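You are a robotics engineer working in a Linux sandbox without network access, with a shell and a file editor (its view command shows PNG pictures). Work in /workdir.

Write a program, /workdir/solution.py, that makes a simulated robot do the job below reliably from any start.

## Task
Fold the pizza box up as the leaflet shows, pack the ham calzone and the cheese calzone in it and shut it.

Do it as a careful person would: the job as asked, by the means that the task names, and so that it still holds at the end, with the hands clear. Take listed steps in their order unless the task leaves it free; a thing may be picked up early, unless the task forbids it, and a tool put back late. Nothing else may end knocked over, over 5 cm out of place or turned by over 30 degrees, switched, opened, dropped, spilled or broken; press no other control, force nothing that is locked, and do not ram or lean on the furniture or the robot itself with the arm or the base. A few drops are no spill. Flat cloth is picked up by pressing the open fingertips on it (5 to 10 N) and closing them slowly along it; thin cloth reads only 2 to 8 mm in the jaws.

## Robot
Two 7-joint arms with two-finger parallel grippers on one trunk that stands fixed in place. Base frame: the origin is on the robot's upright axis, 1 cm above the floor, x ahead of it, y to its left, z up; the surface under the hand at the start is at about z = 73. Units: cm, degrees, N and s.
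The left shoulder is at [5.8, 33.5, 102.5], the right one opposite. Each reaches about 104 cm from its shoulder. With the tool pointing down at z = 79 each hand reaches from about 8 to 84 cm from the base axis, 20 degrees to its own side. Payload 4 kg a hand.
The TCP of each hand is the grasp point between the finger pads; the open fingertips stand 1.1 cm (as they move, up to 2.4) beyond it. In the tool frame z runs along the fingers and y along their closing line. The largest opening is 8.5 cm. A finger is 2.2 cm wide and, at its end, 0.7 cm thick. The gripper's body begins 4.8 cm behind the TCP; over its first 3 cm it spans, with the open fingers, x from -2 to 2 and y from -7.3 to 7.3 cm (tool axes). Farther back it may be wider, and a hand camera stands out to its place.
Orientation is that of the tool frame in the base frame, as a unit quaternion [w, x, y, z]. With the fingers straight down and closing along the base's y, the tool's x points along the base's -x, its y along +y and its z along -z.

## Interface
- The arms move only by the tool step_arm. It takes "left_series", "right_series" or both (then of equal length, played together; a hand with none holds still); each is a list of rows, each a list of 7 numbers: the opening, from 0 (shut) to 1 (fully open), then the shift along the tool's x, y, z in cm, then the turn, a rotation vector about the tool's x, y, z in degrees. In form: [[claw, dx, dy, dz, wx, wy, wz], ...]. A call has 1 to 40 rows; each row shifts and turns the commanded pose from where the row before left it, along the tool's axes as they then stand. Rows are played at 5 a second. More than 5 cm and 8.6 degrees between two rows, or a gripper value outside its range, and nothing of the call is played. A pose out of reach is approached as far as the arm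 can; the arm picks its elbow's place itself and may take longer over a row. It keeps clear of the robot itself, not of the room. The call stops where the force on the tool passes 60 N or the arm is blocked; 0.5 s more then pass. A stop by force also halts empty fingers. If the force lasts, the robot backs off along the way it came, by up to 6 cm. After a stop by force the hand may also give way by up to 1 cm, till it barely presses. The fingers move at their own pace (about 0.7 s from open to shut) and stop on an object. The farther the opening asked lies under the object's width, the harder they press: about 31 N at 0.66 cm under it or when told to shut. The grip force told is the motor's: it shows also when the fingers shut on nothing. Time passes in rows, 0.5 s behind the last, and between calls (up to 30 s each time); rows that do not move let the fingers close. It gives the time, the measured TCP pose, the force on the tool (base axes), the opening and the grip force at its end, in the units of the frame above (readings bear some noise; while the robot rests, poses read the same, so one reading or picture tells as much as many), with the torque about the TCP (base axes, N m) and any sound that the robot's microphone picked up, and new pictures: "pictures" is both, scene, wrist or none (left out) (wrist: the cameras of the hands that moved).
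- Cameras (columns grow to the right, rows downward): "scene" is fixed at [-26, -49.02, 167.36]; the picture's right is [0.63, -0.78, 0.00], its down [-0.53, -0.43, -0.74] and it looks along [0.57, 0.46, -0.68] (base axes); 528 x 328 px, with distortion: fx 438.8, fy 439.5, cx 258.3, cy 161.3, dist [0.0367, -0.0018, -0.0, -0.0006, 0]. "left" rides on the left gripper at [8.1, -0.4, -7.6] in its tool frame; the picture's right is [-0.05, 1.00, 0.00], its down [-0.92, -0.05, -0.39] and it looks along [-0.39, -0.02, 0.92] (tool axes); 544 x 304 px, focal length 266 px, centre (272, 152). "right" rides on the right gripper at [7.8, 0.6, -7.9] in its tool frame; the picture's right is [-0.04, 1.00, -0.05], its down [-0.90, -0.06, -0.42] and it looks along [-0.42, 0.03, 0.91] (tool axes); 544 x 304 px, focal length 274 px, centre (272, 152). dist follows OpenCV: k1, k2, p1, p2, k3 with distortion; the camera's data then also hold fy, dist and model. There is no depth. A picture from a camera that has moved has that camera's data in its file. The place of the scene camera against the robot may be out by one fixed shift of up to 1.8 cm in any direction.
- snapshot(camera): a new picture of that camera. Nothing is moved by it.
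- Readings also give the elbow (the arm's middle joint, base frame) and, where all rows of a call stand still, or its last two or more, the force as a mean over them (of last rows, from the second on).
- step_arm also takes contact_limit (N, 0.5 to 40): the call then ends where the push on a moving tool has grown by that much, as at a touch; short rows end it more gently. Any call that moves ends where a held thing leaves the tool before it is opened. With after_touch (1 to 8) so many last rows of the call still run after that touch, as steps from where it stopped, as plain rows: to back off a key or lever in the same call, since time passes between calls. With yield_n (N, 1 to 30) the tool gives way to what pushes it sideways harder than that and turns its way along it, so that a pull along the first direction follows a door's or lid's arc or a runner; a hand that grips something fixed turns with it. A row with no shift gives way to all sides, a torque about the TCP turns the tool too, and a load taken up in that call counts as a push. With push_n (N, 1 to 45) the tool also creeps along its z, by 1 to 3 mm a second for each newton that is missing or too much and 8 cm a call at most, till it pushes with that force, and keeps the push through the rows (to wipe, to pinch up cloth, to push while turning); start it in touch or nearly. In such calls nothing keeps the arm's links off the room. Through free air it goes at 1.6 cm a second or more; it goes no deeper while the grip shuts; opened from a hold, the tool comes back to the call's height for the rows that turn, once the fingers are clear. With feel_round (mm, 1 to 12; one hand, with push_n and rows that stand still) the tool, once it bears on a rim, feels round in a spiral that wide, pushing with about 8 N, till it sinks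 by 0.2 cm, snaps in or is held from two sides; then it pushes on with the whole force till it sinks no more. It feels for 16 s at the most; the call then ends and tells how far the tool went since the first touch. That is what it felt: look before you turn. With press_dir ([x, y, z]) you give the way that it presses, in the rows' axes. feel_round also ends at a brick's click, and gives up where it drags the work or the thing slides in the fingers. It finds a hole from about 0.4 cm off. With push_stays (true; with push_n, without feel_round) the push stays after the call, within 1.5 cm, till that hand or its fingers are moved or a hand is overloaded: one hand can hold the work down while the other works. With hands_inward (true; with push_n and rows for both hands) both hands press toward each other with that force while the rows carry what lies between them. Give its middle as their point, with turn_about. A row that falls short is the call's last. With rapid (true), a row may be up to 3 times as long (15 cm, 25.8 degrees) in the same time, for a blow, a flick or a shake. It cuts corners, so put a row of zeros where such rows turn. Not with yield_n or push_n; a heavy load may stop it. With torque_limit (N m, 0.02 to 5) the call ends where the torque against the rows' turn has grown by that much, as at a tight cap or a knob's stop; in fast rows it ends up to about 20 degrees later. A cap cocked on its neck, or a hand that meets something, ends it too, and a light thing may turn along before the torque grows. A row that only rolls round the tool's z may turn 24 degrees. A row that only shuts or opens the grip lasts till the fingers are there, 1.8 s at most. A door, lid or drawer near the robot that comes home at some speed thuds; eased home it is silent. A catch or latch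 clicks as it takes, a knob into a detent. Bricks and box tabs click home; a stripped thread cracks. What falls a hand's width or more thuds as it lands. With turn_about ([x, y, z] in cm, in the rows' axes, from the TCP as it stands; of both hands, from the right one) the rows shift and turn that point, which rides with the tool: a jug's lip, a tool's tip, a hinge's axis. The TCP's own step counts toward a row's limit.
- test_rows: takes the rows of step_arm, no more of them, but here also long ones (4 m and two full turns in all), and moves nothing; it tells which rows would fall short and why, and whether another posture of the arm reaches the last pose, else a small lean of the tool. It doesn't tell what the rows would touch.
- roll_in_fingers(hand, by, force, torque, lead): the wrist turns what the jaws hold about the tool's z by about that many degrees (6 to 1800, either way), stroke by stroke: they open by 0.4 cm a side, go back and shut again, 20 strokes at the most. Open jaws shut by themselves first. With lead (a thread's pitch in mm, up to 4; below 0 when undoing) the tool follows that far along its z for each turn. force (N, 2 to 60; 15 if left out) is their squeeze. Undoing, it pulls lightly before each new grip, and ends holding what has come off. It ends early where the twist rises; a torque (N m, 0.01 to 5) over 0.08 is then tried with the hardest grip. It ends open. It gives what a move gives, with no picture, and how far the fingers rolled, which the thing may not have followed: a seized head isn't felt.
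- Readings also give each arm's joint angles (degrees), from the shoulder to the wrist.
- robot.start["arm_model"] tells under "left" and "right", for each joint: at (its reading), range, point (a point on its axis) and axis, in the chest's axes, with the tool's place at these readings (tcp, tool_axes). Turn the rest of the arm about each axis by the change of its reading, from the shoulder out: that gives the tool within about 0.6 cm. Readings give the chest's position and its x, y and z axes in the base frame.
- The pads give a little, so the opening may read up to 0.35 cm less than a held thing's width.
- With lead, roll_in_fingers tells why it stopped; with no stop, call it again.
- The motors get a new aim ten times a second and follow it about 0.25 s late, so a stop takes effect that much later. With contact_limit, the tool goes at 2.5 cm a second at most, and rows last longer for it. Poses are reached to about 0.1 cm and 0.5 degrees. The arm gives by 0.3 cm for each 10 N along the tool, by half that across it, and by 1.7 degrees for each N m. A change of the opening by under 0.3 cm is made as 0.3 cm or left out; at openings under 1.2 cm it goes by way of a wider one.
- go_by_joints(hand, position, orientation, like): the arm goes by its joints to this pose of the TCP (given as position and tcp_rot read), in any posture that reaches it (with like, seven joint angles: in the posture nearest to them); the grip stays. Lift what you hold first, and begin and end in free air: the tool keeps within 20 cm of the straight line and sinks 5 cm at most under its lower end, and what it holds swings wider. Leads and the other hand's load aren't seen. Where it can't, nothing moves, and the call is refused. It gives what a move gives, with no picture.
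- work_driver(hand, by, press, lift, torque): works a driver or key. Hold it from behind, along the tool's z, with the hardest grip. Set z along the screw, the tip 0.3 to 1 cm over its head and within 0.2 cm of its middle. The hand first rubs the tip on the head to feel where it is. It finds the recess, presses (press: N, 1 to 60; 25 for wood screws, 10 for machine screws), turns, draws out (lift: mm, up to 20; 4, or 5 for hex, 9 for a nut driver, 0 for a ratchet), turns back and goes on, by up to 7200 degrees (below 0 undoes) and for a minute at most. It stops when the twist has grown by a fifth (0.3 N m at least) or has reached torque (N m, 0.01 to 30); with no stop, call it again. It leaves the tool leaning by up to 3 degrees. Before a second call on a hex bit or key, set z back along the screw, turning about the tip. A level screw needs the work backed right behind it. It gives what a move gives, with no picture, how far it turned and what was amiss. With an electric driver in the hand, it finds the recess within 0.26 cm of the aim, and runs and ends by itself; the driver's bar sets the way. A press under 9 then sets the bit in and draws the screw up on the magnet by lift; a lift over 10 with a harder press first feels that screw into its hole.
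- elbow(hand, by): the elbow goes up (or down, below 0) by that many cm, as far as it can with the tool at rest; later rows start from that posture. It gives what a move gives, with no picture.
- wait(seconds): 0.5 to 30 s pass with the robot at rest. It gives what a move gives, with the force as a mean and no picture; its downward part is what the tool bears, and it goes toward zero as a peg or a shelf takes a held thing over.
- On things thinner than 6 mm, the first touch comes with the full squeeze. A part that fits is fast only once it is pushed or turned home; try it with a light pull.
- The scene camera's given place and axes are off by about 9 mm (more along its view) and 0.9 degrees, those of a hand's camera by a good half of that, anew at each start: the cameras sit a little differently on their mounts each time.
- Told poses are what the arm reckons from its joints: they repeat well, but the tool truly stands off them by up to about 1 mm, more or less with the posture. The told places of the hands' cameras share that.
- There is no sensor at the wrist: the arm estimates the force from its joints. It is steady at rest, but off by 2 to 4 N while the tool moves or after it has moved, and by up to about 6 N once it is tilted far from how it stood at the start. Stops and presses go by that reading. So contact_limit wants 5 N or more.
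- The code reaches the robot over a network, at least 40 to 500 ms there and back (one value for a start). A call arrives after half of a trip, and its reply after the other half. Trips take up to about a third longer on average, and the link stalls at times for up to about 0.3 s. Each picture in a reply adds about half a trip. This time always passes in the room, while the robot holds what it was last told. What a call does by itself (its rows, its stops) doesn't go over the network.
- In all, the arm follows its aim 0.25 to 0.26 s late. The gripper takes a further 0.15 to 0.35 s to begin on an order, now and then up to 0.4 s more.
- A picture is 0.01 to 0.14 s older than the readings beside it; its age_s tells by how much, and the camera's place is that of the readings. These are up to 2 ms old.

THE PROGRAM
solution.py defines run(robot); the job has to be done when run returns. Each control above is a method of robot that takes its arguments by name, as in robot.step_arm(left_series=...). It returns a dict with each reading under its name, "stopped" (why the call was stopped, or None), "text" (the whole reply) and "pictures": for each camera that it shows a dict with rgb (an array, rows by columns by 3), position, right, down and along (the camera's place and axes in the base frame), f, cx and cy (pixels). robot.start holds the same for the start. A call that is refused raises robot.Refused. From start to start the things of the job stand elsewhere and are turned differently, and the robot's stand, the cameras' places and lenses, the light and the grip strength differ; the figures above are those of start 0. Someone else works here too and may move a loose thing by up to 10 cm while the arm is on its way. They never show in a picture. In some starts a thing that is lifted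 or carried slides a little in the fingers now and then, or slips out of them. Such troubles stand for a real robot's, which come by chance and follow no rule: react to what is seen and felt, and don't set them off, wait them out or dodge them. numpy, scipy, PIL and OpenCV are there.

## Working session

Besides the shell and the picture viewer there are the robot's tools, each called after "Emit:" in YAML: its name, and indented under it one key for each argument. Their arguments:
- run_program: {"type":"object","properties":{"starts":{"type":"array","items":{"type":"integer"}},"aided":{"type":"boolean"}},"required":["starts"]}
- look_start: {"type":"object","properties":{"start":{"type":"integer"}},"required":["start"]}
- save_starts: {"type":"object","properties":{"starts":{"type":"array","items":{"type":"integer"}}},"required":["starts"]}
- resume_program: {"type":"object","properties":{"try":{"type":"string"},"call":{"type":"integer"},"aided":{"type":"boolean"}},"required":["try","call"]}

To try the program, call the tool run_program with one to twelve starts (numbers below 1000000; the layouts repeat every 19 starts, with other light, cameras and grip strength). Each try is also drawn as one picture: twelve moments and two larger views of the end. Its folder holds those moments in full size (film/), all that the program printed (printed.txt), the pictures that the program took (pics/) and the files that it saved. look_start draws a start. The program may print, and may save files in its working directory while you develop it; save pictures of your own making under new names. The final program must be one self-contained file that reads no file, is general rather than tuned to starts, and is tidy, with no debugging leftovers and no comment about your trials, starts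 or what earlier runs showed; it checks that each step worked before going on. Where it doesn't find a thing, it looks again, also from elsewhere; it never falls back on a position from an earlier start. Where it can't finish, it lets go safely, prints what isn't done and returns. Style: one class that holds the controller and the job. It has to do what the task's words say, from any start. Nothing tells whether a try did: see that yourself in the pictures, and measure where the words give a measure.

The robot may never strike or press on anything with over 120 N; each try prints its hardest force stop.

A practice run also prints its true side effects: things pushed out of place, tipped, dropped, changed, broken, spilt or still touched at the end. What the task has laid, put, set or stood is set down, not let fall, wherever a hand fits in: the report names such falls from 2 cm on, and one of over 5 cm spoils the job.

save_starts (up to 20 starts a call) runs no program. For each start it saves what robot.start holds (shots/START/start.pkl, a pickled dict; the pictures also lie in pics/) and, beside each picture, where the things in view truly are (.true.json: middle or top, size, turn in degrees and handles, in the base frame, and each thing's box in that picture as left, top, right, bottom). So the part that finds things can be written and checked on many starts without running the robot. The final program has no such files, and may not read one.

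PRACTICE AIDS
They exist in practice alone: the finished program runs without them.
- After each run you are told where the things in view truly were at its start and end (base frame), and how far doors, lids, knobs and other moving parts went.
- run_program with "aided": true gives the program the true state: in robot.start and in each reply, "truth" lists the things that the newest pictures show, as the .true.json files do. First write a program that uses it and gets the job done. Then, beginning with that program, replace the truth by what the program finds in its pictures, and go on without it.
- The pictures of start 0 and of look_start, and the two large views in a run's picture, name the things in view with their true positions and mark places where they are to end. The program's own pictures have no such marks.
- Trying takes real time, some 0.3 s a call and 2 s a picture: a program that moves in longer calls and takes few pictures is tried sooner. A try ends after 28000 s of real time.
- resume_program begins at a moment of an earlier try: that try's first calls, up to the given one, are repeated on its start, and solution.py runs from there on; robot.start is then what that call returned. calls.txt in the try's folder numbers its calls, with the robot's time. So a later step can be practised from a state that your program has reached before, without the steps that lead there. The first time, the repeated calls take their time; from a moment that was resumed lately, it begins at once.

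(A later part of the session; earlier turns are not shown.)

Emit:
run_program:
  starts: [121,124,114,151,140,143,138,139,144,145,146,149]
  aided: true

```text
start 121: the program ran to its end; ended at 1389 s after 512 calls; force stops 0; side effects: none; picture: runs/088_start121/film.png
truly, at the start (base frame, cm): pizza box middle [39.6, 21.5, 73.2], turned 8.0 degrees; ham calzone middle [32.0, -9.4, 75.3], turned 131.0 degrees; pizza box inside top [39.5, 21.7, 73.4], turned 8.0 degrees; cheese calzone middle [38.2, -5.9, 75.3], turned -63.0 degrees; pizza box right back ear middle [47.9, 32.5, 73.2], turned to 0.0 degrees (shut 90.0, open 0.0); pizza box right side middle [49.3, 22.8, 73.2], turned to 0.0 degrees (shut 90.0, open 0.0); pizza box right lid wing middle [45.7, 41.9, 73.2], turned to 0.0 degrees (shut 90.0, open 0.0); pizza box back wall middle [38.2, 31.2, 73.2], turned to -0.0 degrees (shut 90.0, open 0.0); pizza box lid middle [36.9, 40.4, 73.2], turned to 0.0 degrees (shut 90.0, open 0.0); baking board middle [35.6, -6.9, 73.5], turned -93.0 degrees; box leaflet middle [74.4, 22.2, 86.3], turned -96.0 degrees; pizza box right front ear middle [50.6, 12.9, 73.2], turned to -0.0 degrees (shut 90.0, open 0.0); pizza box inner wall middle [41.6, 6.9, 73.2], turned to 0.0 degrees (shut 90.0, open 0.0); pizza box left back ear middle [28.5, 29.8, 73.2], turned to 0.0 degrees (shut 90.0, open 0.0); pizza box wall top middle [41.3, 9.3, 73.2], turned to 0.0 degrees (shut 90.0, open 0.0); pizza box lid flap middle [35.7, 49.2, 73.2], turned to 0.0 degrees (shut 90.0, open 0.0)
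truly, at the end (base frame, cm): pizza box middle [39.8, 14.5, 73.2], turned -92.0 degrees; ham calzone middle [40.4, 17.6, 74.6], turned 177.0 degrees; pizza box inside top [39.9, 14.5, 73.4], turned -92.0 degrees; cheese calzone middle [40.1, 11.7, 74.6], turned 178.0 degrees; pizza box left back ear middle [47.3, 19.4, 75.4], turned to 89.3 degrees (shut 90.0, open 0.0); pizza box lid middle [40.5, 14.5, 77.5], turned to 92.9 degrees (shut 90.0, open 0.0); pizza box wall top middle [32.4, 14.8, 77.5], turned to 93.0 degrees (shut 90.0, open 0.0); pizza box right lid wing middle [39.9, 7.3, 75.9], turned to 89.0 degrees (shut 90.0, open 0.0); pizza box right side middle [39.4, 6.9, 75.4], turned to 90.2 degrees (shut 90.0, open 0.0); pizza box back wall middle [47.5, 14.2, 75.4], turned to 87.0 degrees (shut 90.0, open 0.0); pizza box lid flap middle [33.2, 14.8, 75.8], turned to 86.5 degrees (shut 90.0, open 0.0); box leaflet middle [74.4, 22.2, 86.3], turned -96.0 degrees; pizza box left lid wing middle [40.5, 21.7, 75.9], turned to 91.3 degrees (shut 90.0, open 0.0); pizza box inner wall middle [32.8, 14.8, 75.4], turned to 86.1 degrees (shut 90.0, open 0.0); pizza box front wall middle [32.1, 14.8, 75.4], turned to 89.3 degrees (shut 90.0, open 0.0); pizza box left side middle [40.1, 22.2, 75.4], turned to 89.7 degrees (shut 90.0, open 0.0)
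truly, parts that move: pizza box right back ear turns from 90 (shut) to 0 (open) degrees: 0 at the start, -78.1 to 156 on the way, 89.4 at the end; pizza box right side turns from 90 (shut) to 0 (open) degrees: 0 at the start, 0 to 160.7 on the way, 90.2 at the end; pizza box right lid wing turns from 90 (shut) to 0 (open) degrees: 0 at the start, 0 to 164.6 on the way, 89 at the end; pizza box back wall turns from 90 (shut) to 0 (open) degrees: -0 at the start, -0.4 to 90.6 on the way, 87 at the end; pizza box lid turns from 90 (shut) to 0 (open) degrees: 0 at the start, -2.1 to 92.9 on the way, 92.9 at the end; pizza box right front ear turns from 90 (shut) to 0 (open) degrees: -0 at the start, -78.2 to 153.2 on the way, 89.5 at the end; pizza box inner wall turns from 90 (shut) to 0 (open) degrees: 0 at the start, -1 to 109.4 on the way, 86.1 at the end; pizza box left back ear turns from 90 (shut) to 0 (open) degrees: 0 at the start, -77.8 to 152.9 on the way, 89.3 at the end

start 124: the program ran to its end; ended at 1306 s after 443 calls; force stops 0; side effects: none; picture: runs/088_start124/film.png
truly, at the start (base frame, cm): pizza box middle [50.1, 11.2, 73.7], turned -59.0 degrees; ham calzone middle [65.9, -8.0, 75.9], turned -34.0 degrees; pizza box inside top [50.3, 11.3, 73.8], turned -59.0 degrees; cheese calzone middle [74.9, -9.8, 75.9], turned 115.0 degrees; pizza box left back ear middle [53.4, 24.7, 73.7], turned to 0.0 degrees (shut 90.0, open 0.0); pizza box left side middle [45.0, 19.6, 73.7], turned to 0.0 degrees (shut 90.0, open 0.0); pizza box left lid wing middle [62.2, 28.8, 73.7], turned to 0.0 degrees (shut 90.0, open 0.0); pizza box right front ear middle [46.6, -2.4, 73.7], turned to -0.0 degrees (shut 90.0, open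 0.0); pizza box back wall middle [58.5, 16.3, 73.7], turned to -0.0 degrees (shut 90.0, open 0.0); pizza box left front ear middle [36.5, 14.4, 73.7], turned to -0.0 degrees (shut 90.0, open 0.0); baking board middle [70.3, -9.8, 74.1], turned -98.0 degrees; pizza box lid middle [66.5, 21.1, 73.7], turned to 0.0 degrees (shut 90.0, open 0.0); pizza box right side middle [55.2, 2.8, 73.7], turned to 0.0 degrees (shut 90.0, open 0.0); pizza box front wall middle [41.7, 6.1, 73.7], turned to -0.0 degrees (shut 90.0, open 0.0); pizza box wall top middle [39.6, 4.8, 73.7], turned to -0.0 degrees (shut 90.0, open 0.0); pizza box inner wall middle [37.5, 3.6, 73.7], turned to -0.0 degrees (shut 90.0, open 0.0)
truly, at the end (base frame, cm): pizza box middle [51.8, 6.1, 73.7], turned 170.0 degrees; ham calzone middle [48.7, 6.5, 75.1], turned -100.0 degrees; pizza box inside top [51.8, 5.9, 73.8], turned 170.0 degrees; cheese calzone middle [54.6, 4.9, 75.1], turned 81.0 degrees; pizza box lid flap middle [49.1, -8.8, 91.3], turned to 58.7 degrees (shut 90.0, open 0.0); pizza box right lid wing middle [42.7, -4.5, 84.2], turned to 93.2 degrees (shut 90.0, open 0.0); pizza box lid middle [49.4, -7.1, 83.3], turned to 22.5 degrees (shut 90.0, open 0.0); pizza box left lid wing middle [56.8, -7.0, 84.2], turned to 89.3 degrees (shut 90.0, open 0.0); pizza box right back ear middle [45.3, -0.3, 75.8], turned to 86.5 degrees (shut 90.0, open 0.0); pizza box back wall middle [50.2, -2.9, 75.2], turned to 45.0 degrees (shut 90.0, open 0.0); pizza box left back ear middle [55.6, -2.2, 75.8], turned to 86.1 degrees (shut 90.0, open 0.0); pizza box right side middle [44.3, 7.5, 75.8], turned to 89.8 degrees (shut 90.0, open 0.0); pizza box wall top middle [53.1, 13.4, 78.0], turned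 to 94.2 degrees (shut 90.0, open 0.0); pizza box left side middle [59.3, 4.8, 75.8], turned to 89.9 degrees (shut 90.0, open 0.0); pizza box inner wall middle [53.0, 13.0, 75.8], turned to 84.8 degrees (shut 90.0, open 0.0); pizza box front wall middle [53.2, 13.7, 75.8], turned to 89.4 degrees (shut 90.0, open 0.0)
truly, parts that move: pizza box left back ear turns from 90 (shut) to 0 (open) degrees: 0 at the start, -78.9 to 155.6 on the way, 86.1 at the end; pizza box left side turns from 90 (shut) to 0 (open) degrees: 0 at the start, 0 to 161.2 on the way, 89.9 at the end; pizza box left lid wing turns from 90 (shut) to 0 (open) degrees: 0 at the start, 0 to 169.9 on the way, 89.3 at the end; pizza box right front ear turns from 90 (shut) to 0 (open) degrees: -0 at the start, -77.5 to 156.8 on the way, 89.5 at the end; pizza box back wall turns from 90 (shut) to 0 (open) degrees: -0 at the start, -0.1 to 90.6 on the way, 45 at the end; pizza box left front ear turns from 90 (shut) to 0 (open) degrees: -0 at the start, -78.9 to 159.2 on the way, 89.5 at the end; pizza box lid turns from 90 (shut) to 0 (open) degrees: 0 at the start, -6.7 to 48.6 on the way, 22.5 at the end; pizza box right side turns from 90 (shut) to 0 (open) degrees: 0 at the start, 0 to 160.5 on the way, 89.8 at the end

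start 114: the program ran to its end; ended at 1158 s after 382 calls; force stops 0; side effects: none; picture: runs/088_start114/film.png
truly, at the start (base frame, cm): pizza box middle [42.9, 13.3, 73.2], turned -129.0 degrees; ham calzone middle [43.5, -13.1, 75.2], turned 135.0 degrees; pizza box inside top [43.0, 13.2, 73.3], turned -129.0 degrees; cheese calzone middle [32.9, -13.6, 75.2], turned 67.0 degrees; pizza box left side middle [49.1, 20.9, 73.2], turned to 0.0 degrees (shut 90.0, open 0.0); pizza box left back ear middle [56.6, 14.7, 73.2], turned to 0.0 degrees (shut 90.0, open 0.0); pizza box left front ear middle [41.3, 27.3, 73.2], turned to -0.0 degrees (shut 90.0, open 0.0); pizza box back wall middle [50.5, 7.1, 73.2], turned to -0.0 degrees (shut 90.0, open 0.0); pizza box front wall middle [35.2, 19.5, 73.2], turned to -0.0 degrees (shut 90.0, open 0.0); baking board middle [38.5, -12.9, 73.5], turned -96.0 degrees; pizza box left lid wing middle [63.5, 7.9, 73.2], turned to 0.0 degrees (shut 90.0, open 0.0); casserole middle [74.5, -41.7, 98.5], turned -94.0 degrees; pizza box wall top middle [33.3, 21.1, 73.2], turned to 0.0 degrees (shut 90.0, open 0.0); pizza box lid middle [57.7, 1.2, 73.2], turned to 0.0 degrees (shut 90.0, open 0.0); pizza box inner wall middle [31.4, 22.7, 73.2], turned to 0.0 degrees (shut 90.0, open 0.0); pizza box right side middle [36.7, 5.7, 73.2], turned to 0.0 degrees (shut 90.0, open 0.0)
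truly, at the end (base frame, cm): pizza box inside top [53.6, 8.6, 73.3], turned 61.0 degrees; baking board middle [38.5, -12.9, 73.5], turned -96.0 degrees; pizza box lid middle [53.1, 8.9, 77.5], turned to 92.4 degrees (shut 90.0, open 0.0); pizza box left lid wing middle [49.9, 2.4, 75.9], turned to 89.5 degrees (shut 90.0, open 0.0); pizza box wall top middle [60.2, 5.0, 77.4], turned to 94.9 degrees (shut 90.0, open 0.0); pizza box left side middle [50.0, 1.8, 75.3], turned to 89.8 degrees (shut 90.0, open 0.0); pizza box lid flap middle [59.4, 5.4, 75.9], turned to 86.9 degrees (shut 90.0, open 0.0); pizza box left back ear middle [44.8, 7.5, 75.3], turned to 89.3 degrees (shut 90.0, open 0.0); pizza box inner wall middle [59.8, 5.1, 75.3], turned to 84.2 degrees (shut 90.0, open 0.0); pizza box front wall middle [60.5, 4.8, 75.3], turned to 89.4 degrees (shut 90.0, open 0.0); pizza box back wall middle [46.9, 12.3, 75.3], turned to 87.0 degrees (shut 90.0, open 0.0); pizza box right lid wing middle [56.8, 14.9, 75.9], turned to 94.6 degrees (shut 90.0, open 0.0); pizza box right side middle [57.4, 15.2, 75.3], turned to 90.1 degrees (shut 90.0, open 0.0); box leaflet middle [83.1, 4.0, 86.3], turned -99.0 degrees
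truly, parts that move: pizza box left side turns from 90 (shut) to 0 (open) degrees: 0 at the start, 0 to 161.1 on the way, 89.8 at the end; pizza box left back ear turns from 90 (shut) to 0 (open) degrees: 0 at the start, -78.9 to 152.3 on the way, 89.3 at the end; pizza box left front ear turns from 90 (shut) to 0 (open) degrees: -0 at the start, -78.9 to 155.8 on the way, 89.5 at the end; pizza box back wall turns from 90 (shut) to 0 (open) degrees: -0 at the start, -0.1 to 90.6 on the way, 87 at the end; pizza box front wall turns from 90 (shut) to 0 (open) degrees: -0 at the start, -0 to 90.6 on the way, 89.4 at the end; pizza box left lid wing turns from 90 (shut) to 0 (open) degrees: 0 at the start, 0 to 170.2 on the way, 89.5 at the end; pizza box wall top turns from 90 (shut) to 0 (open) degrees: 0 at the start, -0.1 to 98 on the way, 94.9 at the end; pizza box lid turns from 90 (shut) to 0 (open) degrees: 0 at the start, -4.4 to 92.4 on the way, 92.4 at the end

start 151: the program ran to its end; ended at 1370 s after 454 calls; force stops 0; side effects: none; picture: runs/088_start151/film.png
truly, at the start (base frame, cm): pizza box middle [59.9, 13.5, 74.8], turned -103.0 degrees; ham calzone middle [56.7, -7.2, 76.8], turned -83.0 degrees; pizza box inside top [60.1, 13.5, 74.9], turned -103.0 degrees; cheese calzone middle [63.6, -14.4, 76.8], turned 78.0 degrees; baking board middle [61.6, -11.0, 75.1], turned -118.0 degrees; pizza box left front ear middle [52.3, 25.3, 74.8], turned to -0.0 degrees (shut 90.0, open 0.0); pizza box wall top middle [47.9, 16.2, 74.8], turned to -0.0 degrees (shut 90.0, open 0.0); pizza box front wall middle [50.3, 15.7, 74.8], turned to -0.0 degrees (shut 90.0, open 0.0); pizza box inner wall middle [45.5,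 16.8, 74.8], turned to -0.0 degrees (shut 90.0, open 0.0); pizza box left side middle [62.1, 23.1, 74.8], turned to 0.0 degrees (shut 90.0, open 0.0); pizza box right front ear middle [48.0, 6.2, 74.8], turned to -0.0 degrees (shut 90.0, open 0.0); pizza box right side middle [57.8, 3.9, 74.8], turned to 0.0 degrees (shut 90.0, open 0.0); pizza box right back ear middle [67.3, 1.8, 74.8], turned to 0.0 degrees (shut 90.0, open 0.0); pizza box left back ear middle [71.6, 20.9, 74.8], turned to 0.0 degrees (shut 90.0, open 0.0); pizza box back wall middle [69.5, 11.3, 74.8], turned to -0.0 degrees (shut 90.0, open 0.0); pizza box right lid wing middle [76.9, 0.6, 74.8], turned to 0.0 degrees (shut 90.0, open 0.0)
truly, at the end (base frame, cm): pizza box middle [62.8, 12.2, 74.8], turned 55.0 degrees; ham calzone middle [64.2, 14.8, 76.2], turned -37.0 degrees; pizza box inside top [62.6, 12.3, 74.9], turned 55.0 degrees; cheese calzone middle [60.7, 10.0, 76.2], turned 145.0 degrees; pizza box back wall middle [56.4, 16.6, 77.0], turned to 87.0 degrees (shut 90.0, open 0.0); pizza box right back ear middle [59.8, 20.6, 76.9], turned to 89.3 degrees (shut 90.0, open 0.0); pizza box left back ear middle [53.8, 12.1, 76.9], turned to 89.4 degrees (shut 90.0, open 0.0); pizza box lid middle [62.2, 12.6, 79.1], turned to 92.7 degrees (shut 90.0, open 0.0); pizza box right lid wing middle [66.6, 18.3, 77.5], turned to 90.2 degrees (shut 90.0, open 0.0); pizza box wall top middle [68.8, 7.9, 79.1], turned to 89.5 degrees (shut 90.0, open 0.0); pizza box left lid wing middle [58.4, 6.6, 77.5], turned to 94.5 degrees (shut 90.0, open 0.0); pizza box right side middle [67.2, 18.4, 77.0], turned to 90.1 degrees (shut 90.0, open 0.0); pizza box left side middle [58.4, 5.9, 77.0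], turned to 90.3 degrees (shut 90.0, open 0.0); pizza box lid flap middle [68.1, 8.4, 77.4], turned to 86.7 degrees (shut 90.0, open 0.0); pizza box inner wall middle [68.5, 8.1, 77.0], turned to 89.6 degrees (shut 90.0, open 0.0); pizza box front wall middle [69.1, 7.7, 77.0], turned to 89.3 degrees (shut 90.0, open 0.0)
truly, parts that move: pizza box left front ear turns from 90 (shut) to 0 (open) degrees: -0 at the start, -77.9 to 154.9 on the way, 89.5 at the end; pizza box wall top turns from 90 (shut) to 0 (open) degrees: -0 at the start, -0 to 98.1 on the way, 89.5 at the end; pizza box front wall turns from 90 (shut) to 0 (open) degrees: -0 at the start, -0 to 90.7 on the way, 89.3 at the end; pizza box inner wall turns from 90 (shut) to 0 (open) degrees: -0 at the start, -2.2 to 106.4 on the way, 89.6 at the end; pizza box left side turns from 90 (shut) to 0 (open) degrees: 0 at the start, 0 to 160.6 on the way, 90.3 at the end; pizza box right front ear turns from 90 (shut) to 0 (open) degrees: -0 at the start, -72.8 to 154.5 on the way, 89.5 at the end; pizza box right side turns from 90 (shut) to 0 (open) degrees: 0 at the start, 0 to 159.1 on the way, 90.1 at the end; pizza box right back ear turns from 90 (shut) to 0 (open) degrees: 0 at the start, -72.7 to 158.5 on the way, 89.3 at the end

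start 140: the program ran to its end; ended at 1049 s after 338 calls; force stops 0; side effects: none; picture: runs/088_start140/film.png
truly, at the start (base frame, cm): pizza box middle [39.6, 21.5, 73.2], turned 8.0 degrees; ham calzone middle [32.0, -9.4, 75.3], turned 131.0 degrees; pizza box inside top [39.5, 21.7, 73.4], turned 8.0 degrees; cheese calzone middle [38.2, -5.9, 75.3], turned -63.0 degrees; baking board middle [35.6, -6.9, 73.5], turned -93.0 degrees; pizza box right back ear middle [47.9, 32.5, 73.2], turned to 0.0 degrees (shut 90.0, open 0.0); pizza box right lid wing middle [45.7, 41.9, 73.2], turned to 0.0 degrees (shut 90.0, open 0.0); pizza box inner wall middle [41.6, 6.9, 73.2], turned to 0.0 degrees (shut 90.0, open 0.0); pizza box right front ear middle [50.6, 12.9, 73.2], turned to -0.0 degrees (shut 90.0, open 0.0); pizza box wall top middle [41.3, 9.3, 73.2], turned to 0.0 degrees (shut 90.0, open 0.0); casserole middle [77.9, -34.5, 98.7], turned -89.0 degrees; pizza box back wall middle [38.2, 31.2, 73.2], turned to -0.0 degrees (shut 90.0, open 0.0); pizza box right side middle [49.3, 22.8, 73.2], turned to 0.0 degrees (shut 90.0, open 0.0); pizza box lid middle [36.9, 40.4, 73.2], turned to 0.0 degrees (shut 90.0, open 0.0); box leaflet middle [74.4, 22.2, 86.3], turned -96.0 degrees; pizza box front wall middle [40.9, 11.8, 73.2], turned to -0.0 degrees (shut 90.0, open 0.0)
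truly, at the end (base frame, cm): pizza box middle [44.5, 16.1, 73.2], turned 44.0 degrees; ham calzone middle [32.0, -9.4, 75.3], turned 131.0 degrees; pizza box inside top [44.4, 16.2, 73.4], turned 44.0 degrees; cheese calzone middle [38.2, -5.9, 75.3], turned -63.0 degrees; pizza box right lid wing middle [37.1, 34.1, 78.9], turned to 91.5 degrees (shut 90.0, open 0.0); pizza box lid flap middle [26.8, 34.4, 81.4], turned to 57.7 degrees (shut 90.0, open 0.0); pizza box lid middle [31.7, 29.4, 77.2], turned to -0.2 degrees (shut 90.0, open 0.0); pizza box right back ear middle [43.0, 25.2, 75.4], turned to 84.6 degrees (shut 90.0, open 0.0); pizza box left lid wing middle [26.7, 24.2, 78.9], turned to 89.8 degrees (shut 90.0, open 0.0); baking board middle [35.6, -6.9, 73.5], turned -93.0 degrees; pizza box back wall middle [37.8, 23.1, 74.0], turned to 20.7 degrees (shut 90.0, open 0.0); pizza box right side middle [50.0, 21.4, 75.4], turned to 90.0 degrees (shut 90.0, open 0.0); pizza box left back ear middle [35.5, 17.9, 75.4], turned to 84.9 degrees (shut 90.0, open 0.0); pizza box left side middle [39.0, 10.8, 75.4], turned to 89.9 degrees (shut 90.0, open 0.0); pizza box wall top middle [49.6, 10.8, 77.5], turned to 93.5 degrees (shut 90.0, open 0.0); pizza box front wall middle [49.8, 10.6, 75.4], turned to 89.3 degrees (shut 90.0, open 0.0)
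truly, parts that move: pizza box right back ear turns from 90 (shut) to 0 (open) degrees: 0 at the start, -77.6 to 155.5 on the way, 84.6 at the end; pizza box right lid wing turns from 90 (shut) to 0 (open) degrees: 0 at the start, 0 to 164.3 on the way, 91.5 at the end; pizza box inner wall turns from 90 (shut) to 0 (open) degrees: 0 at the start, -1.2 to 110.3 on the way, 85.6 at the end; pizza box right front ear turns from 90 (shut) to 0 (open) degrees: -0 at the start, -77.6 to 152.2 on the way, 89.5 at the end; pizza box wall top turns from 90 (shut) to 0 (open) degrees: 0 at the start, -1.6 to 97.8 on the way, 93.5 at the end; pizza box back wall turns from 90 (shut) to 0 (open) degrees: -0 at the start, -0.1 to 21.1 on the way, 20.7 at the end; pizza box right side turns from 90 (shut) to 0 (open) degrees: 0 at the start, 0 to 160.5 on the way, 90 at the end; pizza box lid turns from 90 (shut) to 0 (open) degrees: 0 at the start, -7.1 to 11.9 on the way, -0.2 at the end

start 143: the program ran to its end; ended at 1151 s after 413 calls; force stops 0; side effects: none; picture: runs/088_start143/film.png
truly, at the start (base frame, cm): pizza box middle [50.1, 11.2, 73.7], turned -59.0 degrees; ham calzone middle [65.9, -8.0, 75.9], turned -34.0 degrees; pizza box inside top [50.3, 11.3, 73.8], turned -59.0 degrees; cheese calzone middle [74.9, -9.9, 75.9], turned 115.0 degrees; pizza box left back ear middle [53.4, 24.6, 73.7], turned to 0.0 degrees (shut 90.0, open 0.0); pizza box left side middle [45.1, 19.6, 73.7], turned to 0.0 degrees (shut 90.0, open 0.0); pizza box back wall middle [58.5, 16.3, 73.7], turned to -0.0 degrees (shut 90.0, open 0.0); pizza box left lid wing middle [62.2, 28.8, 73.7], turned to 0.0 degrees (shut 90.0, open 0.0);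 pizza box left front ear middle [36.5, 14.4, 73.7], turned to -0.0 degrees (shut 90.0, open 0.0); pizza box lid middle [66.5, 21.1, 73.7], turned to 0.0 degrees (shut 90.0, open 0.0); pizza box front wall middle [41.7, 6.1, 73.7], turned to -0.0 degrees (shut 90.0, open 0.0); baking board middle [70.2, -9.9, 74.1], turned -98.0 degrees; pizza box right front ear middle [46.6, -2.4, 73.7], turned to -0.0 degrees (shut 90.0, open 0.0); pizza box wall top middle [39.6, 4.8, 73.7], turned to -0.0 degrees (shut 90.0, open 0.0); pizza box right back ear middle [63.5, 7.9, 73.7], turned to 0.0 degrees (shut 90.0, open 0.0); pizza box right side middle [55.2, 2.8, 73.7], turned to 0.0 degrees (shut 90.0, open 0.0)
truly, at the end (base frame, cm): pizza box middle [49.0, -0.8, 73.7], turned -12.0 degrees; pizza box inside top [49.0, -0.6, 73.8], turned -12.0 degrees; cheese calzone middle [51.9, -1.3, 75.1], turned -101.0 degrees; pizza box back wall middle [50.5, 6.8, 75.8], turned to 87.0 degrees (shut 90.0, open 0.0); pizza box right lid wing middle [56.1, -1.8, 76.4], turned to 89.3 degrees (shut 90.0, open 0.0); pizza box right side middle [56.5, -2.3, 75.8], turned to 89.4 degrees (shut 90.0, open 0.0); pizza box lid middle [49.1, -0.1, 78.0], turned to 92.6 degrees (shut 90.0, open 0.0); pizza box wall top middle [47.5, -8.0, 78.0], turned to 89.3 degrees (shut 90.0, open 0.0); pizza box lid flap middle [47.6, -7.2, 76.4], turned to 86.7 degrees (shut 90.0, open 0.0); pizza box right front ear middle [52.3, -9.0, 75.9], turned to 89.5 degrees (shut 90.0, open 0.0); pizza box inner wall middle [47.5, -7.6, 75.9], turned to 89.7 degrees (shut 90.0, open 0.0); pizza box front wall middle [47.4, -8.3, 75.8], turned to 89.3 degrees (shut 90.0, open 0.0); pizza box left lid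 wing middle [42.0, 1.1, 76.4], turned to 91.1 degrees (shut 90.0, open 0.0); pizza box left side middle [41.5, 0.8, 75.8], turned to 90.2 degrees (shut 90.0, open 0.0); baking board middle [70.2, -9.9, 74.1], turned -98.0 degrees; box leaflet middle [99.6, 4.2, 86.8], turned -96.0 degrees
truly, parts that move: pizza box left back ear turns from 90 (shut) to 0 (open) degrees: 0 at the start, -78.9 to 156.9 on the way, 89.3 at the end; pizza box left side turns from 90 (shut) to 0 (open) degrees: 0 at the start, 0 to 161.4 on the way, 90.2 at the end; pizza box back wall turns from 90 (shut) to 0 (open) degrees: -0 at the start, -0.4 to 90.6 on the way, 87 at the end; pizza box left lid wing turns from 90 (shut) to 0 (open) degrees: 0 at the start, 0 to 165.7 on the way, 91.1 at the end; pizza box left front ear turns from 90 (shut) to 0 (open) degrees: -0 at the start, -78.9 to 155 on the way, 89.5 at the end; pizza box lid turns from 90 (shut) to 0 (open) degrees: 0 at the start, -17.9 to 92.6 on the way, 92.6 at the end; pizza box front wall turns from 90 (shut) to 0 (open) degrees: -0 at the start, -0 to 90.6 on the way, 89.3 at the end; pizza box right front ear turns from 90 (shut) to 0 (open) degrees: -0 at the start, -76.8 to 157.5 on the way, 89.5 at the end

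start 138: the program ran to its end; ended at 1095 s after 417 calls; force stops 0; side effects: none; picture: runs/088_start138/film.png
truly, at the start (base frame, cm): pizza box middle [57.9, 16.2, 74.8], turned 1.0 degrees; ham calzone middle [57.4, -10.8, 76.9], turned 21.0 degrees; pizza box inside top [57.9, 16.4, 75.0], turned 1.0 degrees; cheese calzone middle [68.7, -9.7, 76.9], turned 48.0 degrees; pizza box left back ear middle [47.9, 25.8, 74.8], turned to 0.0 degrees (shut 90.0, open 0.0); pizza box left side middle [48.0, 16.0, 74.8], turned to 0.0 degrees (shut 90.0, open 0.0); pizza box back wall middle [57.6, 26.1, 74.8], turned to -0.0 degrees (shut 90.0, open 0.0); pizza box left lid wing middle [48.6, 35.5, 74.8], turned to 0.0 degrees (shut 90.0, open 0.0); pizza box lid middle [57.4, 35.4, 74.8], turned to 0.0 degrees (shut 90.0, open 0.0); pizza box left front ear middle [48.3, 6.0, 74.8], turned to -0.0 degrees (shut 90.0, open 0.0); pizza box front wall middle [58.1, 6.4, 74.8], turned to -0.0 degrees (shut 90.0, open 0.0); pizza box right back ear middle [67.4, 26.2, 74.8], turned to 0.0 degrees (shut 90.0, open 0.0); pizza box right side middle [67.7, 16.5, 74.8], turned to 0.0 degrees (shut 90.0, open 0.0); pizza box wall top middle [58.1, 3.9, 74.8], turned to 0.0 degrees (shut 90.0, open 0.0); pizza box right lid wing middle [66.3, 35.8, 74.8], turned to 0.0 degrees (shut 90.0, open 0.0); pizza box inner wall middle [58.2, 1.5, 74.8], turned to 0.0 degrees (shut 90.0, open 0.0)
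truly, at the end (base frame, cm): pizza box inside top [60.1, 9.6, 75.0], turned 10.0 degrees; pizza box wall top middle [61.4, 2.2, 79.1], turned to 90.6 degrees (shut 90.0, open 0.0); pizza box lid middle [60.0, 10.2, 79.2], turned to 92.1 degrees (shut 90.0, open 0.0); pizza box lid flap middle [61.3, 3.0, 77.6], turned to 87.2 degrees (shut 90.0, open 0.0); pizza box left lid wing middle [53.0, 8.6, 77.6], turned to 89.5 degrees (shut 90.0, open 0.0); pizza box inner wall middle [61.3, 2.6, 77.0], turned to 88.4 degrees (shut 90.0, open 0.0); pizza box front wall middle [61.5, 1.9, 77.0], turned to 89.3 degrees (shut 90.0, open 0.0); pizza box left side middle [52.6, 8.1, 77.0], turned to 89.3 degrees (shut 90.0, open 0.0); pizza box right lid wing middle [67.0, 11.1, 77.6], turned to 94.9 degrees (shut 90.0, open 0.0); pizza box right side middle [67.7, 10.8, 77.0], turned to 89.5 degrees (shut 90.0, open 0.0); pizza box back wall middle [58.8, 17.1, 77.0], turned to 87.0 degrees (shut 90.0, open 0.0); baking board middle [63.3, -11.8, 75.2], turned -88.0 degrees
truly, parts that move: pizza box left back ear turns from 90 (shut) to 0 (open) degrees: 0 at the start, -77.9 to 153.3 on the way, 89.3 at the end; pizza box left side turns from 90 (shut) to 0 (open) degrees: 0 at the start, 0 to 160.6 on the way, 89.3 at the end; pizza box back wall turns from 90 (shut) to 0 (open) degrees: -0 at the start, -0.1 to 90.6 on the way, 87 at the end; pizza box left lid wing turns from 90 (shut) to 0 (open) degrees: 0 at the start, 0 to 167.2 on the way, 89.5 at the end; pizza box lid turns from 90 (shut) to 0 (open) degrees: 0 at the start, -3.5 to 92.1 on the way, 92.1 at the end; pizza box left front ear turns from 90 (shut) to 0 (open) degrees: -0 at the start, -78 to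 152.1 on the way, 89.5 at the end; pizza box front wall turns from 90 (shut) to 0 (open) degrees: -0 at the start, -0 to 90.7 on the way, 89.3 at the end; pizza box right back ear turns from 90 (shut) to 0 (open) degrees: 0 at the start, -72.7 to 154.3 on the way, 89.3 at the end

start 139: the program ran to its end; ended at 1190 s after 397 calls; force stops 0; side effects: none; picture: runs/088_start139/film.png
truly, at the start (base frame, cm): pizza box middle [43.0, 18.3, 75.0], turned -45.0 degrees; ham calzone middle [51.7, -8.1, 77.2], turned 126.0 degrees; pizza box inside top [43.1, 18.5, 75.2], turned -45.0 degrees; cheese calzone middle [41.5, -10.2, 77.2], turned 56.0 degrees; baking board middle [46.7, -8.9, 75.4], turned -88.0 degrees; pizza box right front ear middle [42.8, 4.3, 75.0], turned to -0.0 degrees (shut 90.0, open 0.0); pizza box left side middle [36.0, 25.3, 75.0], turned to 0.0 degrees (shut 90.0, open 0.0); pizza box back wall middle [49.9, 25.3, 75.0], turned to -0.0 degrees (shut 90.0, open 0.0); pizza box left back ear middle [43.0, 32.2, 75.0], turned to 0.0 degrees (shut 90.0, open 0.0); pizza box front wall middle [36.0, 11.4, 75.0], turned to -0.0 degrees (shut 90.0, open 0.0); pizza box inner wall middle [32.5, 7.9, 75.0], turned to 0.0 degrees (shut 90.0, open 0.0); pizza box left front ear middle [28.9, 18.2, 75.0], turned to -0.0 degrees (shut 90.0, open 0.0); pizza box right side middle [49.9, 11.4, 75.0], turned to 0.0 degrees (shut 90.0, open 0.0); pizza box wall top middle [34.2, 9.6, 75.0], turned to 0.0 degrees (shut 90.0, open 0.0); pizza box right back ear middle [56.8, 18.3, 75.0], turned to 0.0 degrees (shut 90.0, open 0.0); pizza box lid middle [56.5, 31.8, 75.0], turned to 0.0 degrees (shut 90.0, open 0.0)
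truly, at the end (base frame, cm): pizza box inside top [51.3, 12.9, 75.2], turned 94.0 degrees; pizza box left back ear middle [44.4, 7.3, 77.2], turned to 89.3 degrees (shut 90.0, open 0.0); pizza box back wall middle [43.7, 12.4, 77.2], turned to 87.0 degrees (shut 90.0, open 0.0); baking board middle [46.7, -8.9, 75.4], turned -88.0 degrees; pizza box lid middle [50.7, 12.9, 79.4], turned to 92.4 degrees (shut 90.0, open 0.0); pizza box wall top middle [58.8, 13.4, 79.3], turned to 92.6 degrees (shut 90.0, open 0.0); pizza box left lid wing middle [51.5, 5.7, 77.8], turned to 89.3 degrees (shut 90.0, open 0.0); pizza box right side middle [51.0, 20.6, 77.2], turned to 90.4 degrees (shut 90.0, open 0.0); pizza box left side middle [51.9, 5.3, 77.2], turned to 90.2 degrees (shut 90.0, open 0.0); pizza box inner wall middle [58.4, 13.4, 77.2], turned to 86.5 degrees (shut 90.0, open 0.0); pizza box front wall middle [59.1, 13.4, 77.2], turned to 89.3 degrees (shut 90.0, open 0.0); box leaflet middle [84.5, 17.6, 88.2], turned -85.0 degrees
truly, parts that move: pizza box right front ear turns from 90 (shut) to 0 (open) degrees: -0 at the start, -78.1 to 150.7 on the way, 89.6 at the end; pizza box left side turns from 90 (shut) to 0 (open) degrees: 0 at the start, 0 to 161.1 on the way, 90.2 at the end; pizza box back wall turns from 90 (shut) to 0 (open) degrees: -0 at the start, -0.1 to 90.6 on the way, 87 at the end; pizza box left back ear turns from 90 (shut) to 0 (open) degrees: 0 at the start, -76.9 to 160 on the way, 89.3 at the end; pizza box front wall turns from 90 (shut) to 0 (open) degrees: -0 at the start, -0 to 90.6 on the way, 89.3 at the end; pizza box inner wall turns from 90 (shut) to 0 (open) degrees: 0 at the start, -4.1 to 109.4 on the way, 86.5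 at the end; pizza box left front ear turns from 90 (shut) to 0 (open) degrees: -0 at the start, -78.9 to 158.3 on the way, 89.5 at the end; pizza box right side turns from 90 (shut) to 0 (open) degrees: 0 at the start, 0 to 160.7 on the way, 90.4 at the end

start 144: the program ran to its end; ended at 1367 s after 484 calls; force stops 0; side effects: none; picture: runs/088_start144/film.png
truly, at the start (base frame, cm): pizza box middle [55.8, 26.3, 73.3], turned -97.0 degrees; ham calzone middle [54.7, 5.8, 75.4], turned -32.0 degrees; pizza box inside top [56.0, 26.3, 73.5], turned -97.0 degrees; cheese calzone middle [62.5, 2.2, 75.4], turned -91.0 degrees; pizza box left front ear middle [47.0, 37.2, 73.3], turned to -0.0 degrees (shut 90.0, open 0.0); pizza box left side middle [57.0, 36.1, 73.3], turned to 0.0 degrees (shut 90.0, open 0.0); pizza box front wall middle [46.1, 27.5, 73.3], turned to -0.0 degrees (shut 90.0, open 0.0); pizza box left back ear middle [66.7, 34.9, 73.3], turned to 0.0 degrees (shut 90.0, open 0.0); pizza box wall top middle [43.6, 27.8, 73.3], turned to -0.0 degrees (shut 90.0, open 0.0); pizza box inner wall middle [41.2, 28.1, 73.3], turned to -0.0 degrees (shut 90.0, open 0.0); pizza box back wall middle [65.6, 25.2, 73.3], turned to -0.0 degrees (shut 90.0, open 0.0); pizza box left lid wing middle [76.2, 32.8, 73.3], turned to 0.0 degrees (shut 90.0, open 0.0); pizza box right front ear middle [44.7, 17.8, 73.3], turned to -0.0 degrees (shut 90.0, open 0.0); pizza box right side middle [54.7, 16.6, 73.3], turned to 0.0 degrees (shut 90.0, open 0.0); pizza box lid middle [74.8, 24.1, 73.3], turned to 0.0 degrees (shut 90.0, open 0.0); pizza box right back ear middle [64.4, 15.4, 73.3], turned to 0.0 degrees (shut 90.0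, open 0.0)
truly, at the end (base frame, cm): pizza box inside top [55.3, 31.8, 73.5], turned 165.0 degrees; pizza box lid middle [55.1, 31.2, 77.7], turned to 92.3 degrees (shut 90.0, open 0.0); pizza box wall top middle [57.2, 39.0, 77.6], turned to 87.6 degrees (shut 90.0, open 0.0); pizza box lid flap middle [57.0, 38.2, 76.1], turned to 87.0 degrees (shut 90.0, open 0.0); pizza box inner wall middle [57.1, 38.7, 75.5], turned to 91.5 degrees (shut 90.0, open 0.0); pizza box front wall middle [57.3, 39.4, 75.5], turned to 89.3 degrees (shut 90.0, open 0.0); pizza box right side middle [47.9, 33.9, 75.5], turned to 89.8 degrees (shut 90.0, open 0.0); pizza box left lid wing middle [62.1, 29.7, 76.1], turned to 90.1 degrees (shut 90.0, open 0.0); pizza box left side middle [62.7, 30.0, 75.5], turned to 90.4 degrees (shut 90.0, open 0.0); pizza box back wall middle [53.3, 24.4, 75.5], turned to 87.0 degrees (shut 90.0, open 0.0); baking board middle [57.7, 4.9, 73.7], turned 88.0 degrees
truly, parts that move: pizza box left front ear turns from 90 (shut) to 0 (open) degrees: -0 at the start, -78.9 to 148.5 on the way, 89.5 at the end; pizza box left side turns from 90 (shut) to 0 (open) degrees: 0 at the start, 0 to 161 on the way, 90.4 at the end; pizza box front wall turns from 90 (shut) to 0 (open) degrees: -0 at the start, -0 to 90.6 on the way, 89.3 at the end; pizza box left back ear turns from 90 (shut) to 0 (open) degrees: 0 at the start, -78.9 to 155 on the way, 89.4 at the end; pizza box wall top turns from 90 (shut) to 0 (open) degrees: -0 at the start, -0.3 to 97.3 on the way, 87.6 at the end; pizza box inner wall turns from 90 (shut) to 0 (open) degrees: -0 at the start, -0.4 to 110 on the way, 91.5 at the end; pizza box back wall turns from 90 (shut) to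 0 (open) degrees: -0 at the start, -0.4 to 90.6 on the way, 87 at the end; pizza box left lid wing turns from 90 (shut) to 0 (open) degrees: 0 at the start, 0 to 168.2 on the way, 90.1 at the end

start 145: the program ran to its end; ended at 1197 s after 416 calls; force stops 0; side effects: none; picture: runs/088_start145/film.png
truly, at the start (base frame, cm): pizza box middle [54.7, 13.1, 75.1], turned -98.0 degrees; ham calzone middle [65.6, -7.0, 77.2], turned 45.0 degrees; pizza box inside top [54.9, 13.1, 75.2], turned -98.0 degrees; cheese calzone middle [74.1, -13.3, 77.2], turned -152.0 degrees; pizza box wall top middle [42.5, 14.8, 75.1], turned to -0.0 degrees (shut 90.0, open 0.0); pizza box front wall middle [45.0, 14.5, 75.1], turned to -0.0 degrees (shut 90.0, open 0.0); pizza box inner wall middle [40.1, 15.1, 75.1], turned to -0.0 degrees (shut 90.0, open 0.0); pizza box left front ear middle [46.1, 24.2, 75.1], turned to -0.0 degrees (shut 90.0, open 0.0); pizza box right front ear middle [43.5, 4.8, 75.1], turned to -0.0 degrees (shut 90.0, open 0.0); pizza box left side middle [56.1, 22.8, 75.1], turned to 0.0 degrees (shut 90.0, open 0.0); pizza box right side middle [53.4, 3.4, 75.1], turned to 0.0 degrees (shut 90.0, open 0.0); baking board middle [71.0, -10.7, 75.4], turned -113.0 degrees; pizza box back wall middle [64.5, 11.8, 75.1], turned to -0.0 degrees (shut 90.0, open 0.0); pizza box left back ear middle [65.7, 21.5, 75.1], turned to 0.0 degrees (shut 90.0, open 0.0); pizza box right back ear middle [63.1, 2.1, 75.1], turned to 0.0 degrees (shut 90.0, open 0.0)
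truly, at the end (base frame, cm): pizza box middle [55.3, 8.6, 75.1], turned 150.0 degrees; pizza box inside top [55.2, 8.5, 75.2], turned 150.0 degrees; pizza box wall top middle [58.9, 15.0, 79.3], turned to 94.7 degrees (shut 90.0, open 0.0); pizza box lid middle [54.9, 8.0, 79.5], turned to 92.2 degrees (shut 90.0, open 0.0); pizza box back wall middle [51.4, 1.9, 77.2], turned to 87.0 degrees (shut 90.0, open 0.0); pizza box lid flap middle [58.5, 14.3, 77.9], turned to 87.0 degrees (shut 90.0, open 0.0); pizza box inner wall middle [58.7, 14.7, 77.2], turned to 84.3 degrees (shut 90.0, open 0.0); pizza box front wall middle [59.1, 15.3, 77.2], turned to 89.3 degrees (shut 90.0, open 0.0); pizza box right side middle [48.6, 12.4, 77.2], turned to 89.8 degrees (shut 90.0, open 0.0); pizza box left front ear middle [63.2, 12.5, 77.2], turned to 89.5 degrees (shut 90.0, open 0.0); pizza box left lid wing middle [61.3, 4.7, 77.8], turned to 90.3 degrees (shut 90.0, open 0.0); pizza box left side middle [61.9, 4.8, 77.2], turned to 89.8 degrees (shut 90.0, open 0.0); baking board middle [71.0, -10.7, 75.4], turned -113.0 degrees
truly, parts that move: pizza box wall top turns from 90 (shut) to 0 (open) degrees: -0 at the start, -0.7 to 98.1 on the way, 94.7 at the end; pizza box front wall turns from 90 (shut) to 0 (open) degrees: -0 at the start, -0 to 90.8 on the way, 89.3 at the end; pizza box inner wall turns from 90 (shut) to 0 (open) degrees: -0 at the start, -1.3 to 106.2 on the way, 84.3 at the end; pizza box left front ear turns from 90 (shut) to 0 (open) degrees: -0 at the start, -78.9 to 154.7 on the way, 89.5 at the end; pizza box right front ear turns from 90 (shut) to 0 (open) degrees: -0 at the start, -78.1 to 153.7 on the way, 89.5 at the end; pizza box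 left side turns from 90 (shut) to 0 (open) degrees: 0 at the start, 0 to 161 on the way, 89.8 at the end; pizza box right side turns from 90 (shut) to 0 (open) degrees: 0 at the start, 0 to 160.6 on the way, 89.8 at the end; pizza box back wall turns from 90 (shut) to 0 (open) degrees: -0 at the start, -0.2 to 90.6 on the way, 87 at the end

start 146: the program ran to its end; ended at 1198 s after 445 calls; force stops 0; side effects: none; picture: runs/088_start146/film.png
truly, at the start (base frame, cm): pizza box middle [56.8, 14.8, 73.4], turned -101.0 degrees; ham calzone middle [70.0, -11.2, 75.5], turned 156.0 degrees; pizza box inside top [56.9, 14.8, 73.6], turned -101.0 degrees; cheese calzone middle [81.3, -9.4, 75.5], turned -67.0 degrees; pizza box left front ear middle [48.9, 26.4, 73.4], turned to -0.0 degrees (shut 90.0, open 0.0); pizza box front wall middle [47.1, 16.7, 73.4], turned to -0.0 degrees (shut 90.0, open 0.0); pizza box wall top middle [44.7, 17.2, 73.4], turned to -0.0 degrees (shut 90.0, open 0.0); pizza box inner wall middle [42.3, 17.7, 73.4], turned to -0.0 degrees (shut 90.0, open 0.0); pizza box left side middle [58.7, 24.4, 73.4], turned to 0.0 degrees (shut 90.0, open 0.0); pizza box right front ear middle [45.0, 7.2, 73.4], turned to -0.0 degrees (shut 90.0, open 0.0); pizza box right side middle [54.8, 5.2, 73.4], turned to 0.0 degrees (shut 90.0, open 0.0); pizza box left back ear middle [68.3, 22.5, 73.4], turned to 0.0 degrees (shut 90.0, open 0.0); pizza box back wall middle [66.4, 12.9, 73.4], turned to -0.0 degrees (shut 90.0, open 0.0); pizza box right back ear middle [64.4, 3.3, 73.4], turned to 0.0 degrees (shut 90.0, open 0.0); pizza box left lid wing middle [77.5, 19.6, 73.4], turned to 0.0 degrees (shut 90.0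, open 0.0); pizza box lid middle [75.5, 11.0, 73.4], turned to 0.0 degrees (shut 90.0, open 0.0)
truly, at the end (base frame, cm): pizza box middle [54.3, 6.2, 73.4], turned 142.0 degrees; pizza box inside top [54.2, 6.1, 73.6], turned 142.0 degrees; pizza box back wall middle [49.5, 0.1, 75.6], turned to 87.0 degrees (shut 90.0, open 0.0); pizza box lid middle [53.9, 5.7, 77.8], turned to 92.3 degrees (shut 90.0, open 0.0); pizza box wall top middle [58.9, 12.0, 77.7], turned to 93.8 degrees (shut 90.0, open 0.0); pizza box lid flap middle [58.4, 11.3, 76.2], turned to 87.0 degrees (shut 90.0, open 0.0); pizza box right side middle [48.3, 11.0, 75.6], turned to 89.9 degrees (shut 90.0, open 0.0); pizza box inner wall middle [58.6, 11.7, 75.6], turned to 85.3 degrees (shut 90.0, open 0.0); pizza box front wall middle [59.1, 12.3, 75.6], turned to 89.3 degrees (shut 90.0, open 0.0); pizza box left lid wing middle [59.6, 1.5, 76.2], turned to 94.6 degrees (shut 90.0, open 0.0); pizza box left side middle [60.3, 1.5, 75.6], turned to 90.1 degrees (shut 90.0, open 0.0); baking board middle [75.4, -11.7, 73.8], turned 98.0 degrees
truly, parts that move: pizza box left front ear turns from 90 (shut) to 0 (open) degrees: -0 at the start, -78.6 to 155.4 on the way, 89.5 at the end; pizza box front wall turns from 90 (shut) to 0 (open) degrees: -0 at the start, -0 to 90.6 on the way, 89.3 at the end; pizza box wall top turns from 90 (shut) to 0 (open) degrees: -0 at the start, -0 to 97.9 on the way, 93.8 at the end; pizza box inner wall turns from 90 (shut) to 0 (open) degrees: -0 at the start, -1.9 to 109 on the way, 85.3 at the end; pizza box left side turns from 90 (shut) to 0 (open) degrees: 0 at the start, 0 to 160.8 on the way, 90.1 at the end; pizza box right front ear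 turns from 90 (shut) to 0 (open) degrees: -0 at the start, -77.9 to 153.8 on the way, 89.5 at the end; pizza box right side turns from 90 (shut) to 0 (open) degrees: 0 at the start, 0 to 160.6 on the way, 89.9 at the end; pizza box left back ear turns from 90 (shut) to 0 (open) degrees: 0 at the start, -78.6 to 155.4 on the way, 89.3 at the end

start 149: the program ran to its end; ended at 1214 s after 423 calls; force stops 0; side effects: none; picture: runs/088_start149/film.png
truly, at the start (base frame, cm): pizza box middle [41.1, 16.0, 73.5], turned -69.0 degrees; ham calzone middle [44.8, -5.9, 75.6], turned 60.0 degrees; pizza box inside top [41.3, 16.1, 73.6], turned -69.0 degrees; cheese calzone middle [35.4, -6.0, 75.6], turned -45.0 degrees; baking board middle [41.6, -7.6, 73.8], turned -82.0 degrees; pizza box left back ear middle [46.7, 28.7, 73.5], turned to 0.0 degrees (shut 90.0, open 0.0); pizza box back wall middle [50.3, 19.6, 73.5], turned to -0.0 degrees (shut 90.0, open 0.0); pizza box left lid wing middle [56.0, 31.3, 73.5], turned to 0.0 degrees (shut 90.0, open 0.0); pizza box left side middle [37.5, 25.1, 73.5], turned to 0.0 degrees (shut 90.0, open 0.0); pizza box lid middle [58.9, 22.9, 73.5], turned to 0.0 degrees (shut 90.0, open 0.0); pizza box right side middle [44.7, 6.8, 73.5], turned to 0.0 degrees (shut 90.0, open 0.0); pizza box right front ear middle [35.3, 3.2, 73.5], turned to -0.0 degrees (shut 90.0, open 0.0); pizza box right back ear middle [53.7, 10.4, 73.5], turned to 0.0 degrees (shut 90.0, open 0.0); casserole middle [86.4, -32.8, 99.3], turned -87.0 degrees; pizza box right lid wing middle [62.4, 14.8, 73.5], turned to 0.0 degrees (shut 90.0, open 0.0); casserole lid middle [86.4, -32.8, 107.4], turned -87.0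 degrees
truly, at the end (base frame, cm): pizza box inside top [46.3, 14.6, 73.6], turned 102.0 degrees; pizza box lid middle [45.8, 14.5, 77.9], turned to 92.3 degrees (shut 90.0, open 0.0); pizza box wall top middle [53.7, 16.2, 77.8], turned to 89.5 degrees (shut 90.0, open 0.0); baking board middle [41.6, -7.6, 73.8], turned -82.0 degrees; pizza box back wall middle [38.9, 13.0, 75.7], turned to 87.0 degrees (shut 90.0, open 0.0); pizza box lid flap middle [52.9, 16.0, 76.3], turned to 87.0 degrees (shut 90.0, open 0.0); pizza box right side middle [44.9, 22.2, 75.7], turned to 89.8 degrees (shut 90.0, open 0.0); pizza box inner wall middle [53.3, 16.1, 75.7], turned to 89.6 degrees (shut 90.0, open 0.0); pizza box front wall middle [54.0, 16.3, 75.7], turned to 89.3 degrees (shut 90.0, open 0.0); pizza box left lid wing middle [47.6, 7.5, 76.3], turned to 89.4 degrees (shut 90.0, open 0.0); pizza box left side middle [48.1, 7.2, 75.7], turned to 89.2 degrees (shut 90.0, open 0.0)
truly, parts that move: pizza box left back ear turns from 90 (shut) to 0 (open) degrees: 0 at the start, -68.5 to 154.1 on the way, 89.3 at the end; pizza box back wall turns from 90 (shut) to 0 (open) degrees: -0 at the start, -0.1 to 90.6 on the way, 87 at the end; pizza box left lid wing turns from 90 (shut) to 0 (open) degrees: 0 at the start, 0 to 169.1 on the way, 89.4 at the end; pizza box left side turns from 90 (shut) to 0 (open) degrees: 0 at the start, 0 to 157.4 on the way, 89.2 at the end; pizza box lid turns from 90 (shut) to 0 (open) degrees: 0 at the start, -7.6 to 92.3 on the way, 92.3 at the end; pizza box right side turns from 90 (shut) to 0 (open) degrees: 0 at the start, 0 to 160 on the way, 89.8 at the end; pizza box right front ear turns from 90 (shut) to 0 (open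) degrees: -0 at the start, -75.8 to 154.1 on the way, 89.5 at the end; pizza box right back ear turns from 90 (shut) to 0 (open) degrees: 0 at the start, -75.8 to 155.1 on the way, 89.3 at the end
```

```bash
cd /workdir; for r in runs/088_*; do echo "== $r $(grep -v '^$' $r/log.txt | tail -n1|cut -c1-100)"; grep -E '^!!|REFUSED' $r/log.txt|cut -c1-150; done; tail -n 22 runs/088_start124/log.txt | cut -c1-150
```

```text
== runs/088_start114 DONE 382 1157.1 BW=89/87 LID=93/92 FL=90/87
!! 137 the finger finds no hold on the card's edge < perform perform raise_panel lift_edge
== runs/088_start121 DONE 508 1388.9 BW=99/87 LID=84/93 FL=57/86
REFUSED go_by_joints gaps 15.6/7.8/7.8 22.8/7.8/7.8
!! 251 the right arm falls short < perform perform take_places travel try_travel swing glide
REFUSED go_by_joints gaps 8.2/8.2/11.1 9.7/9.7/11.1
REFUSED go_by_joints gaps 5.8/4.0/7.5 13.4/7.2/7.5
!! 261 the right arm falls short < perform perform take_places travel try_travel swing glide
REFUSED go_by_joints gaps 6.7/6.7/9.3 7.1/7.1/9.3
!! 485 a calzone cannot be found < loose_calzones
== runs/088_start124 RuntimeError: the lid is not shut: the left arm has no room for its move
!! 406 the left arm has no room for its move < perform perform shut_lid stroke glide
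!! 414 the left arm has no room for its move < perform perform shut_lid stroke glide
!! 422 the left arm has no room for its move < perform perform shut_lid stroke glide
!! 430 the left arm has no room for its move < perform perform shut_lid stroke glide
!! 438 the left arm has no room for its move < perform perform shut_lid stroke glide
== runs/088_start138 DONE 417 1094.5 LID=83/92 FL=54/87
== runs/088_start139 DONE 397 1189.7 BW=89/87 LID=93/92 FL=90/87
!! 300 the box is not where it was < perform perform track_box track_box
== runs/088_start140 RuntimeError: the left arm was stopped on its way
!! 316 the box is not where it was < perform perform track_box track_box
!! 337 the left arm was stopped on its way < make_reachable inspect inspect look make_way stand_aside <genexpr> try_travel swing
== runs/088_start143 DONE 413 1150.8 BW=98/87 LID=84/93 FL=57/87
== runs/088_start144 DONE 484 1367.0 LID=81/92 FL=90/87
!! 37 the work is out of reach < perform perform take_places
== runs/088_start145 DONE 416 1196.8 BW=99/87 LID=84/92 FL=61/87
== runs/088_start146 DONE 445 1198.0 BW=89/87 LID=93/92 FL=90/87
== runs/088_start149 DONE 423 1213.8 BW=98/87 LID=84/92 FL=55/87
!! 34 the work is out of reach < perform perform take_places
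== runs/088_start151 DONE 454 1369.5 BW=89/87 LID=93/93 FL=90/87
!! 37 the work is out of reach < perform perform take_places
!! 414 the left arm has no room for its move < perform perform shut_lid stroke glide
  inspect 419 0.81 err[-0.1  0.1 -0.3] BW=36/45 LID=33/22
419 shut_lid  l c4.7 lean 1 
!! 422 the left arm has no room for its move < perform perform shut_lid stroke glide
  inspect 427 0.80 err[-0.1  0.1 -0.2] LID=25/22
427 shut_lid  l c4.6 lean 1 
!! 430 the left arm has no room for its move < perform perform shut_lid stroke glide
  inspect 435 0.84 err[-0.1  0.1 -0.3] BW=37/45 LID=33/22
435 shut_lid  l c4.7 lean 1 
!! 438 the left arm has no room for its move < perform perform shut_lid stroke glide
  inspect 443 0.82 err[-0.1  0.1 -0.3] LID=25/22
Traceback (most recent call last):
  File "solution.py", line 1739, in run
    try: main(robot)
  File "solution.py", line 1745, in main
    s.do_job(); log('DONE',s.robot.n,s.reading['t'],s.ferr(['back','lid','flap']))
  File "solution.py", line 1616, in do_job
    self.shut()
  File "solution.py", line 1605, in shut
    raise RuntimeError(f"the lid is not shut: {trouble or 'it springs open'}")
RuntimeError: the lid is not shut: the left arm has no room for its move
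```

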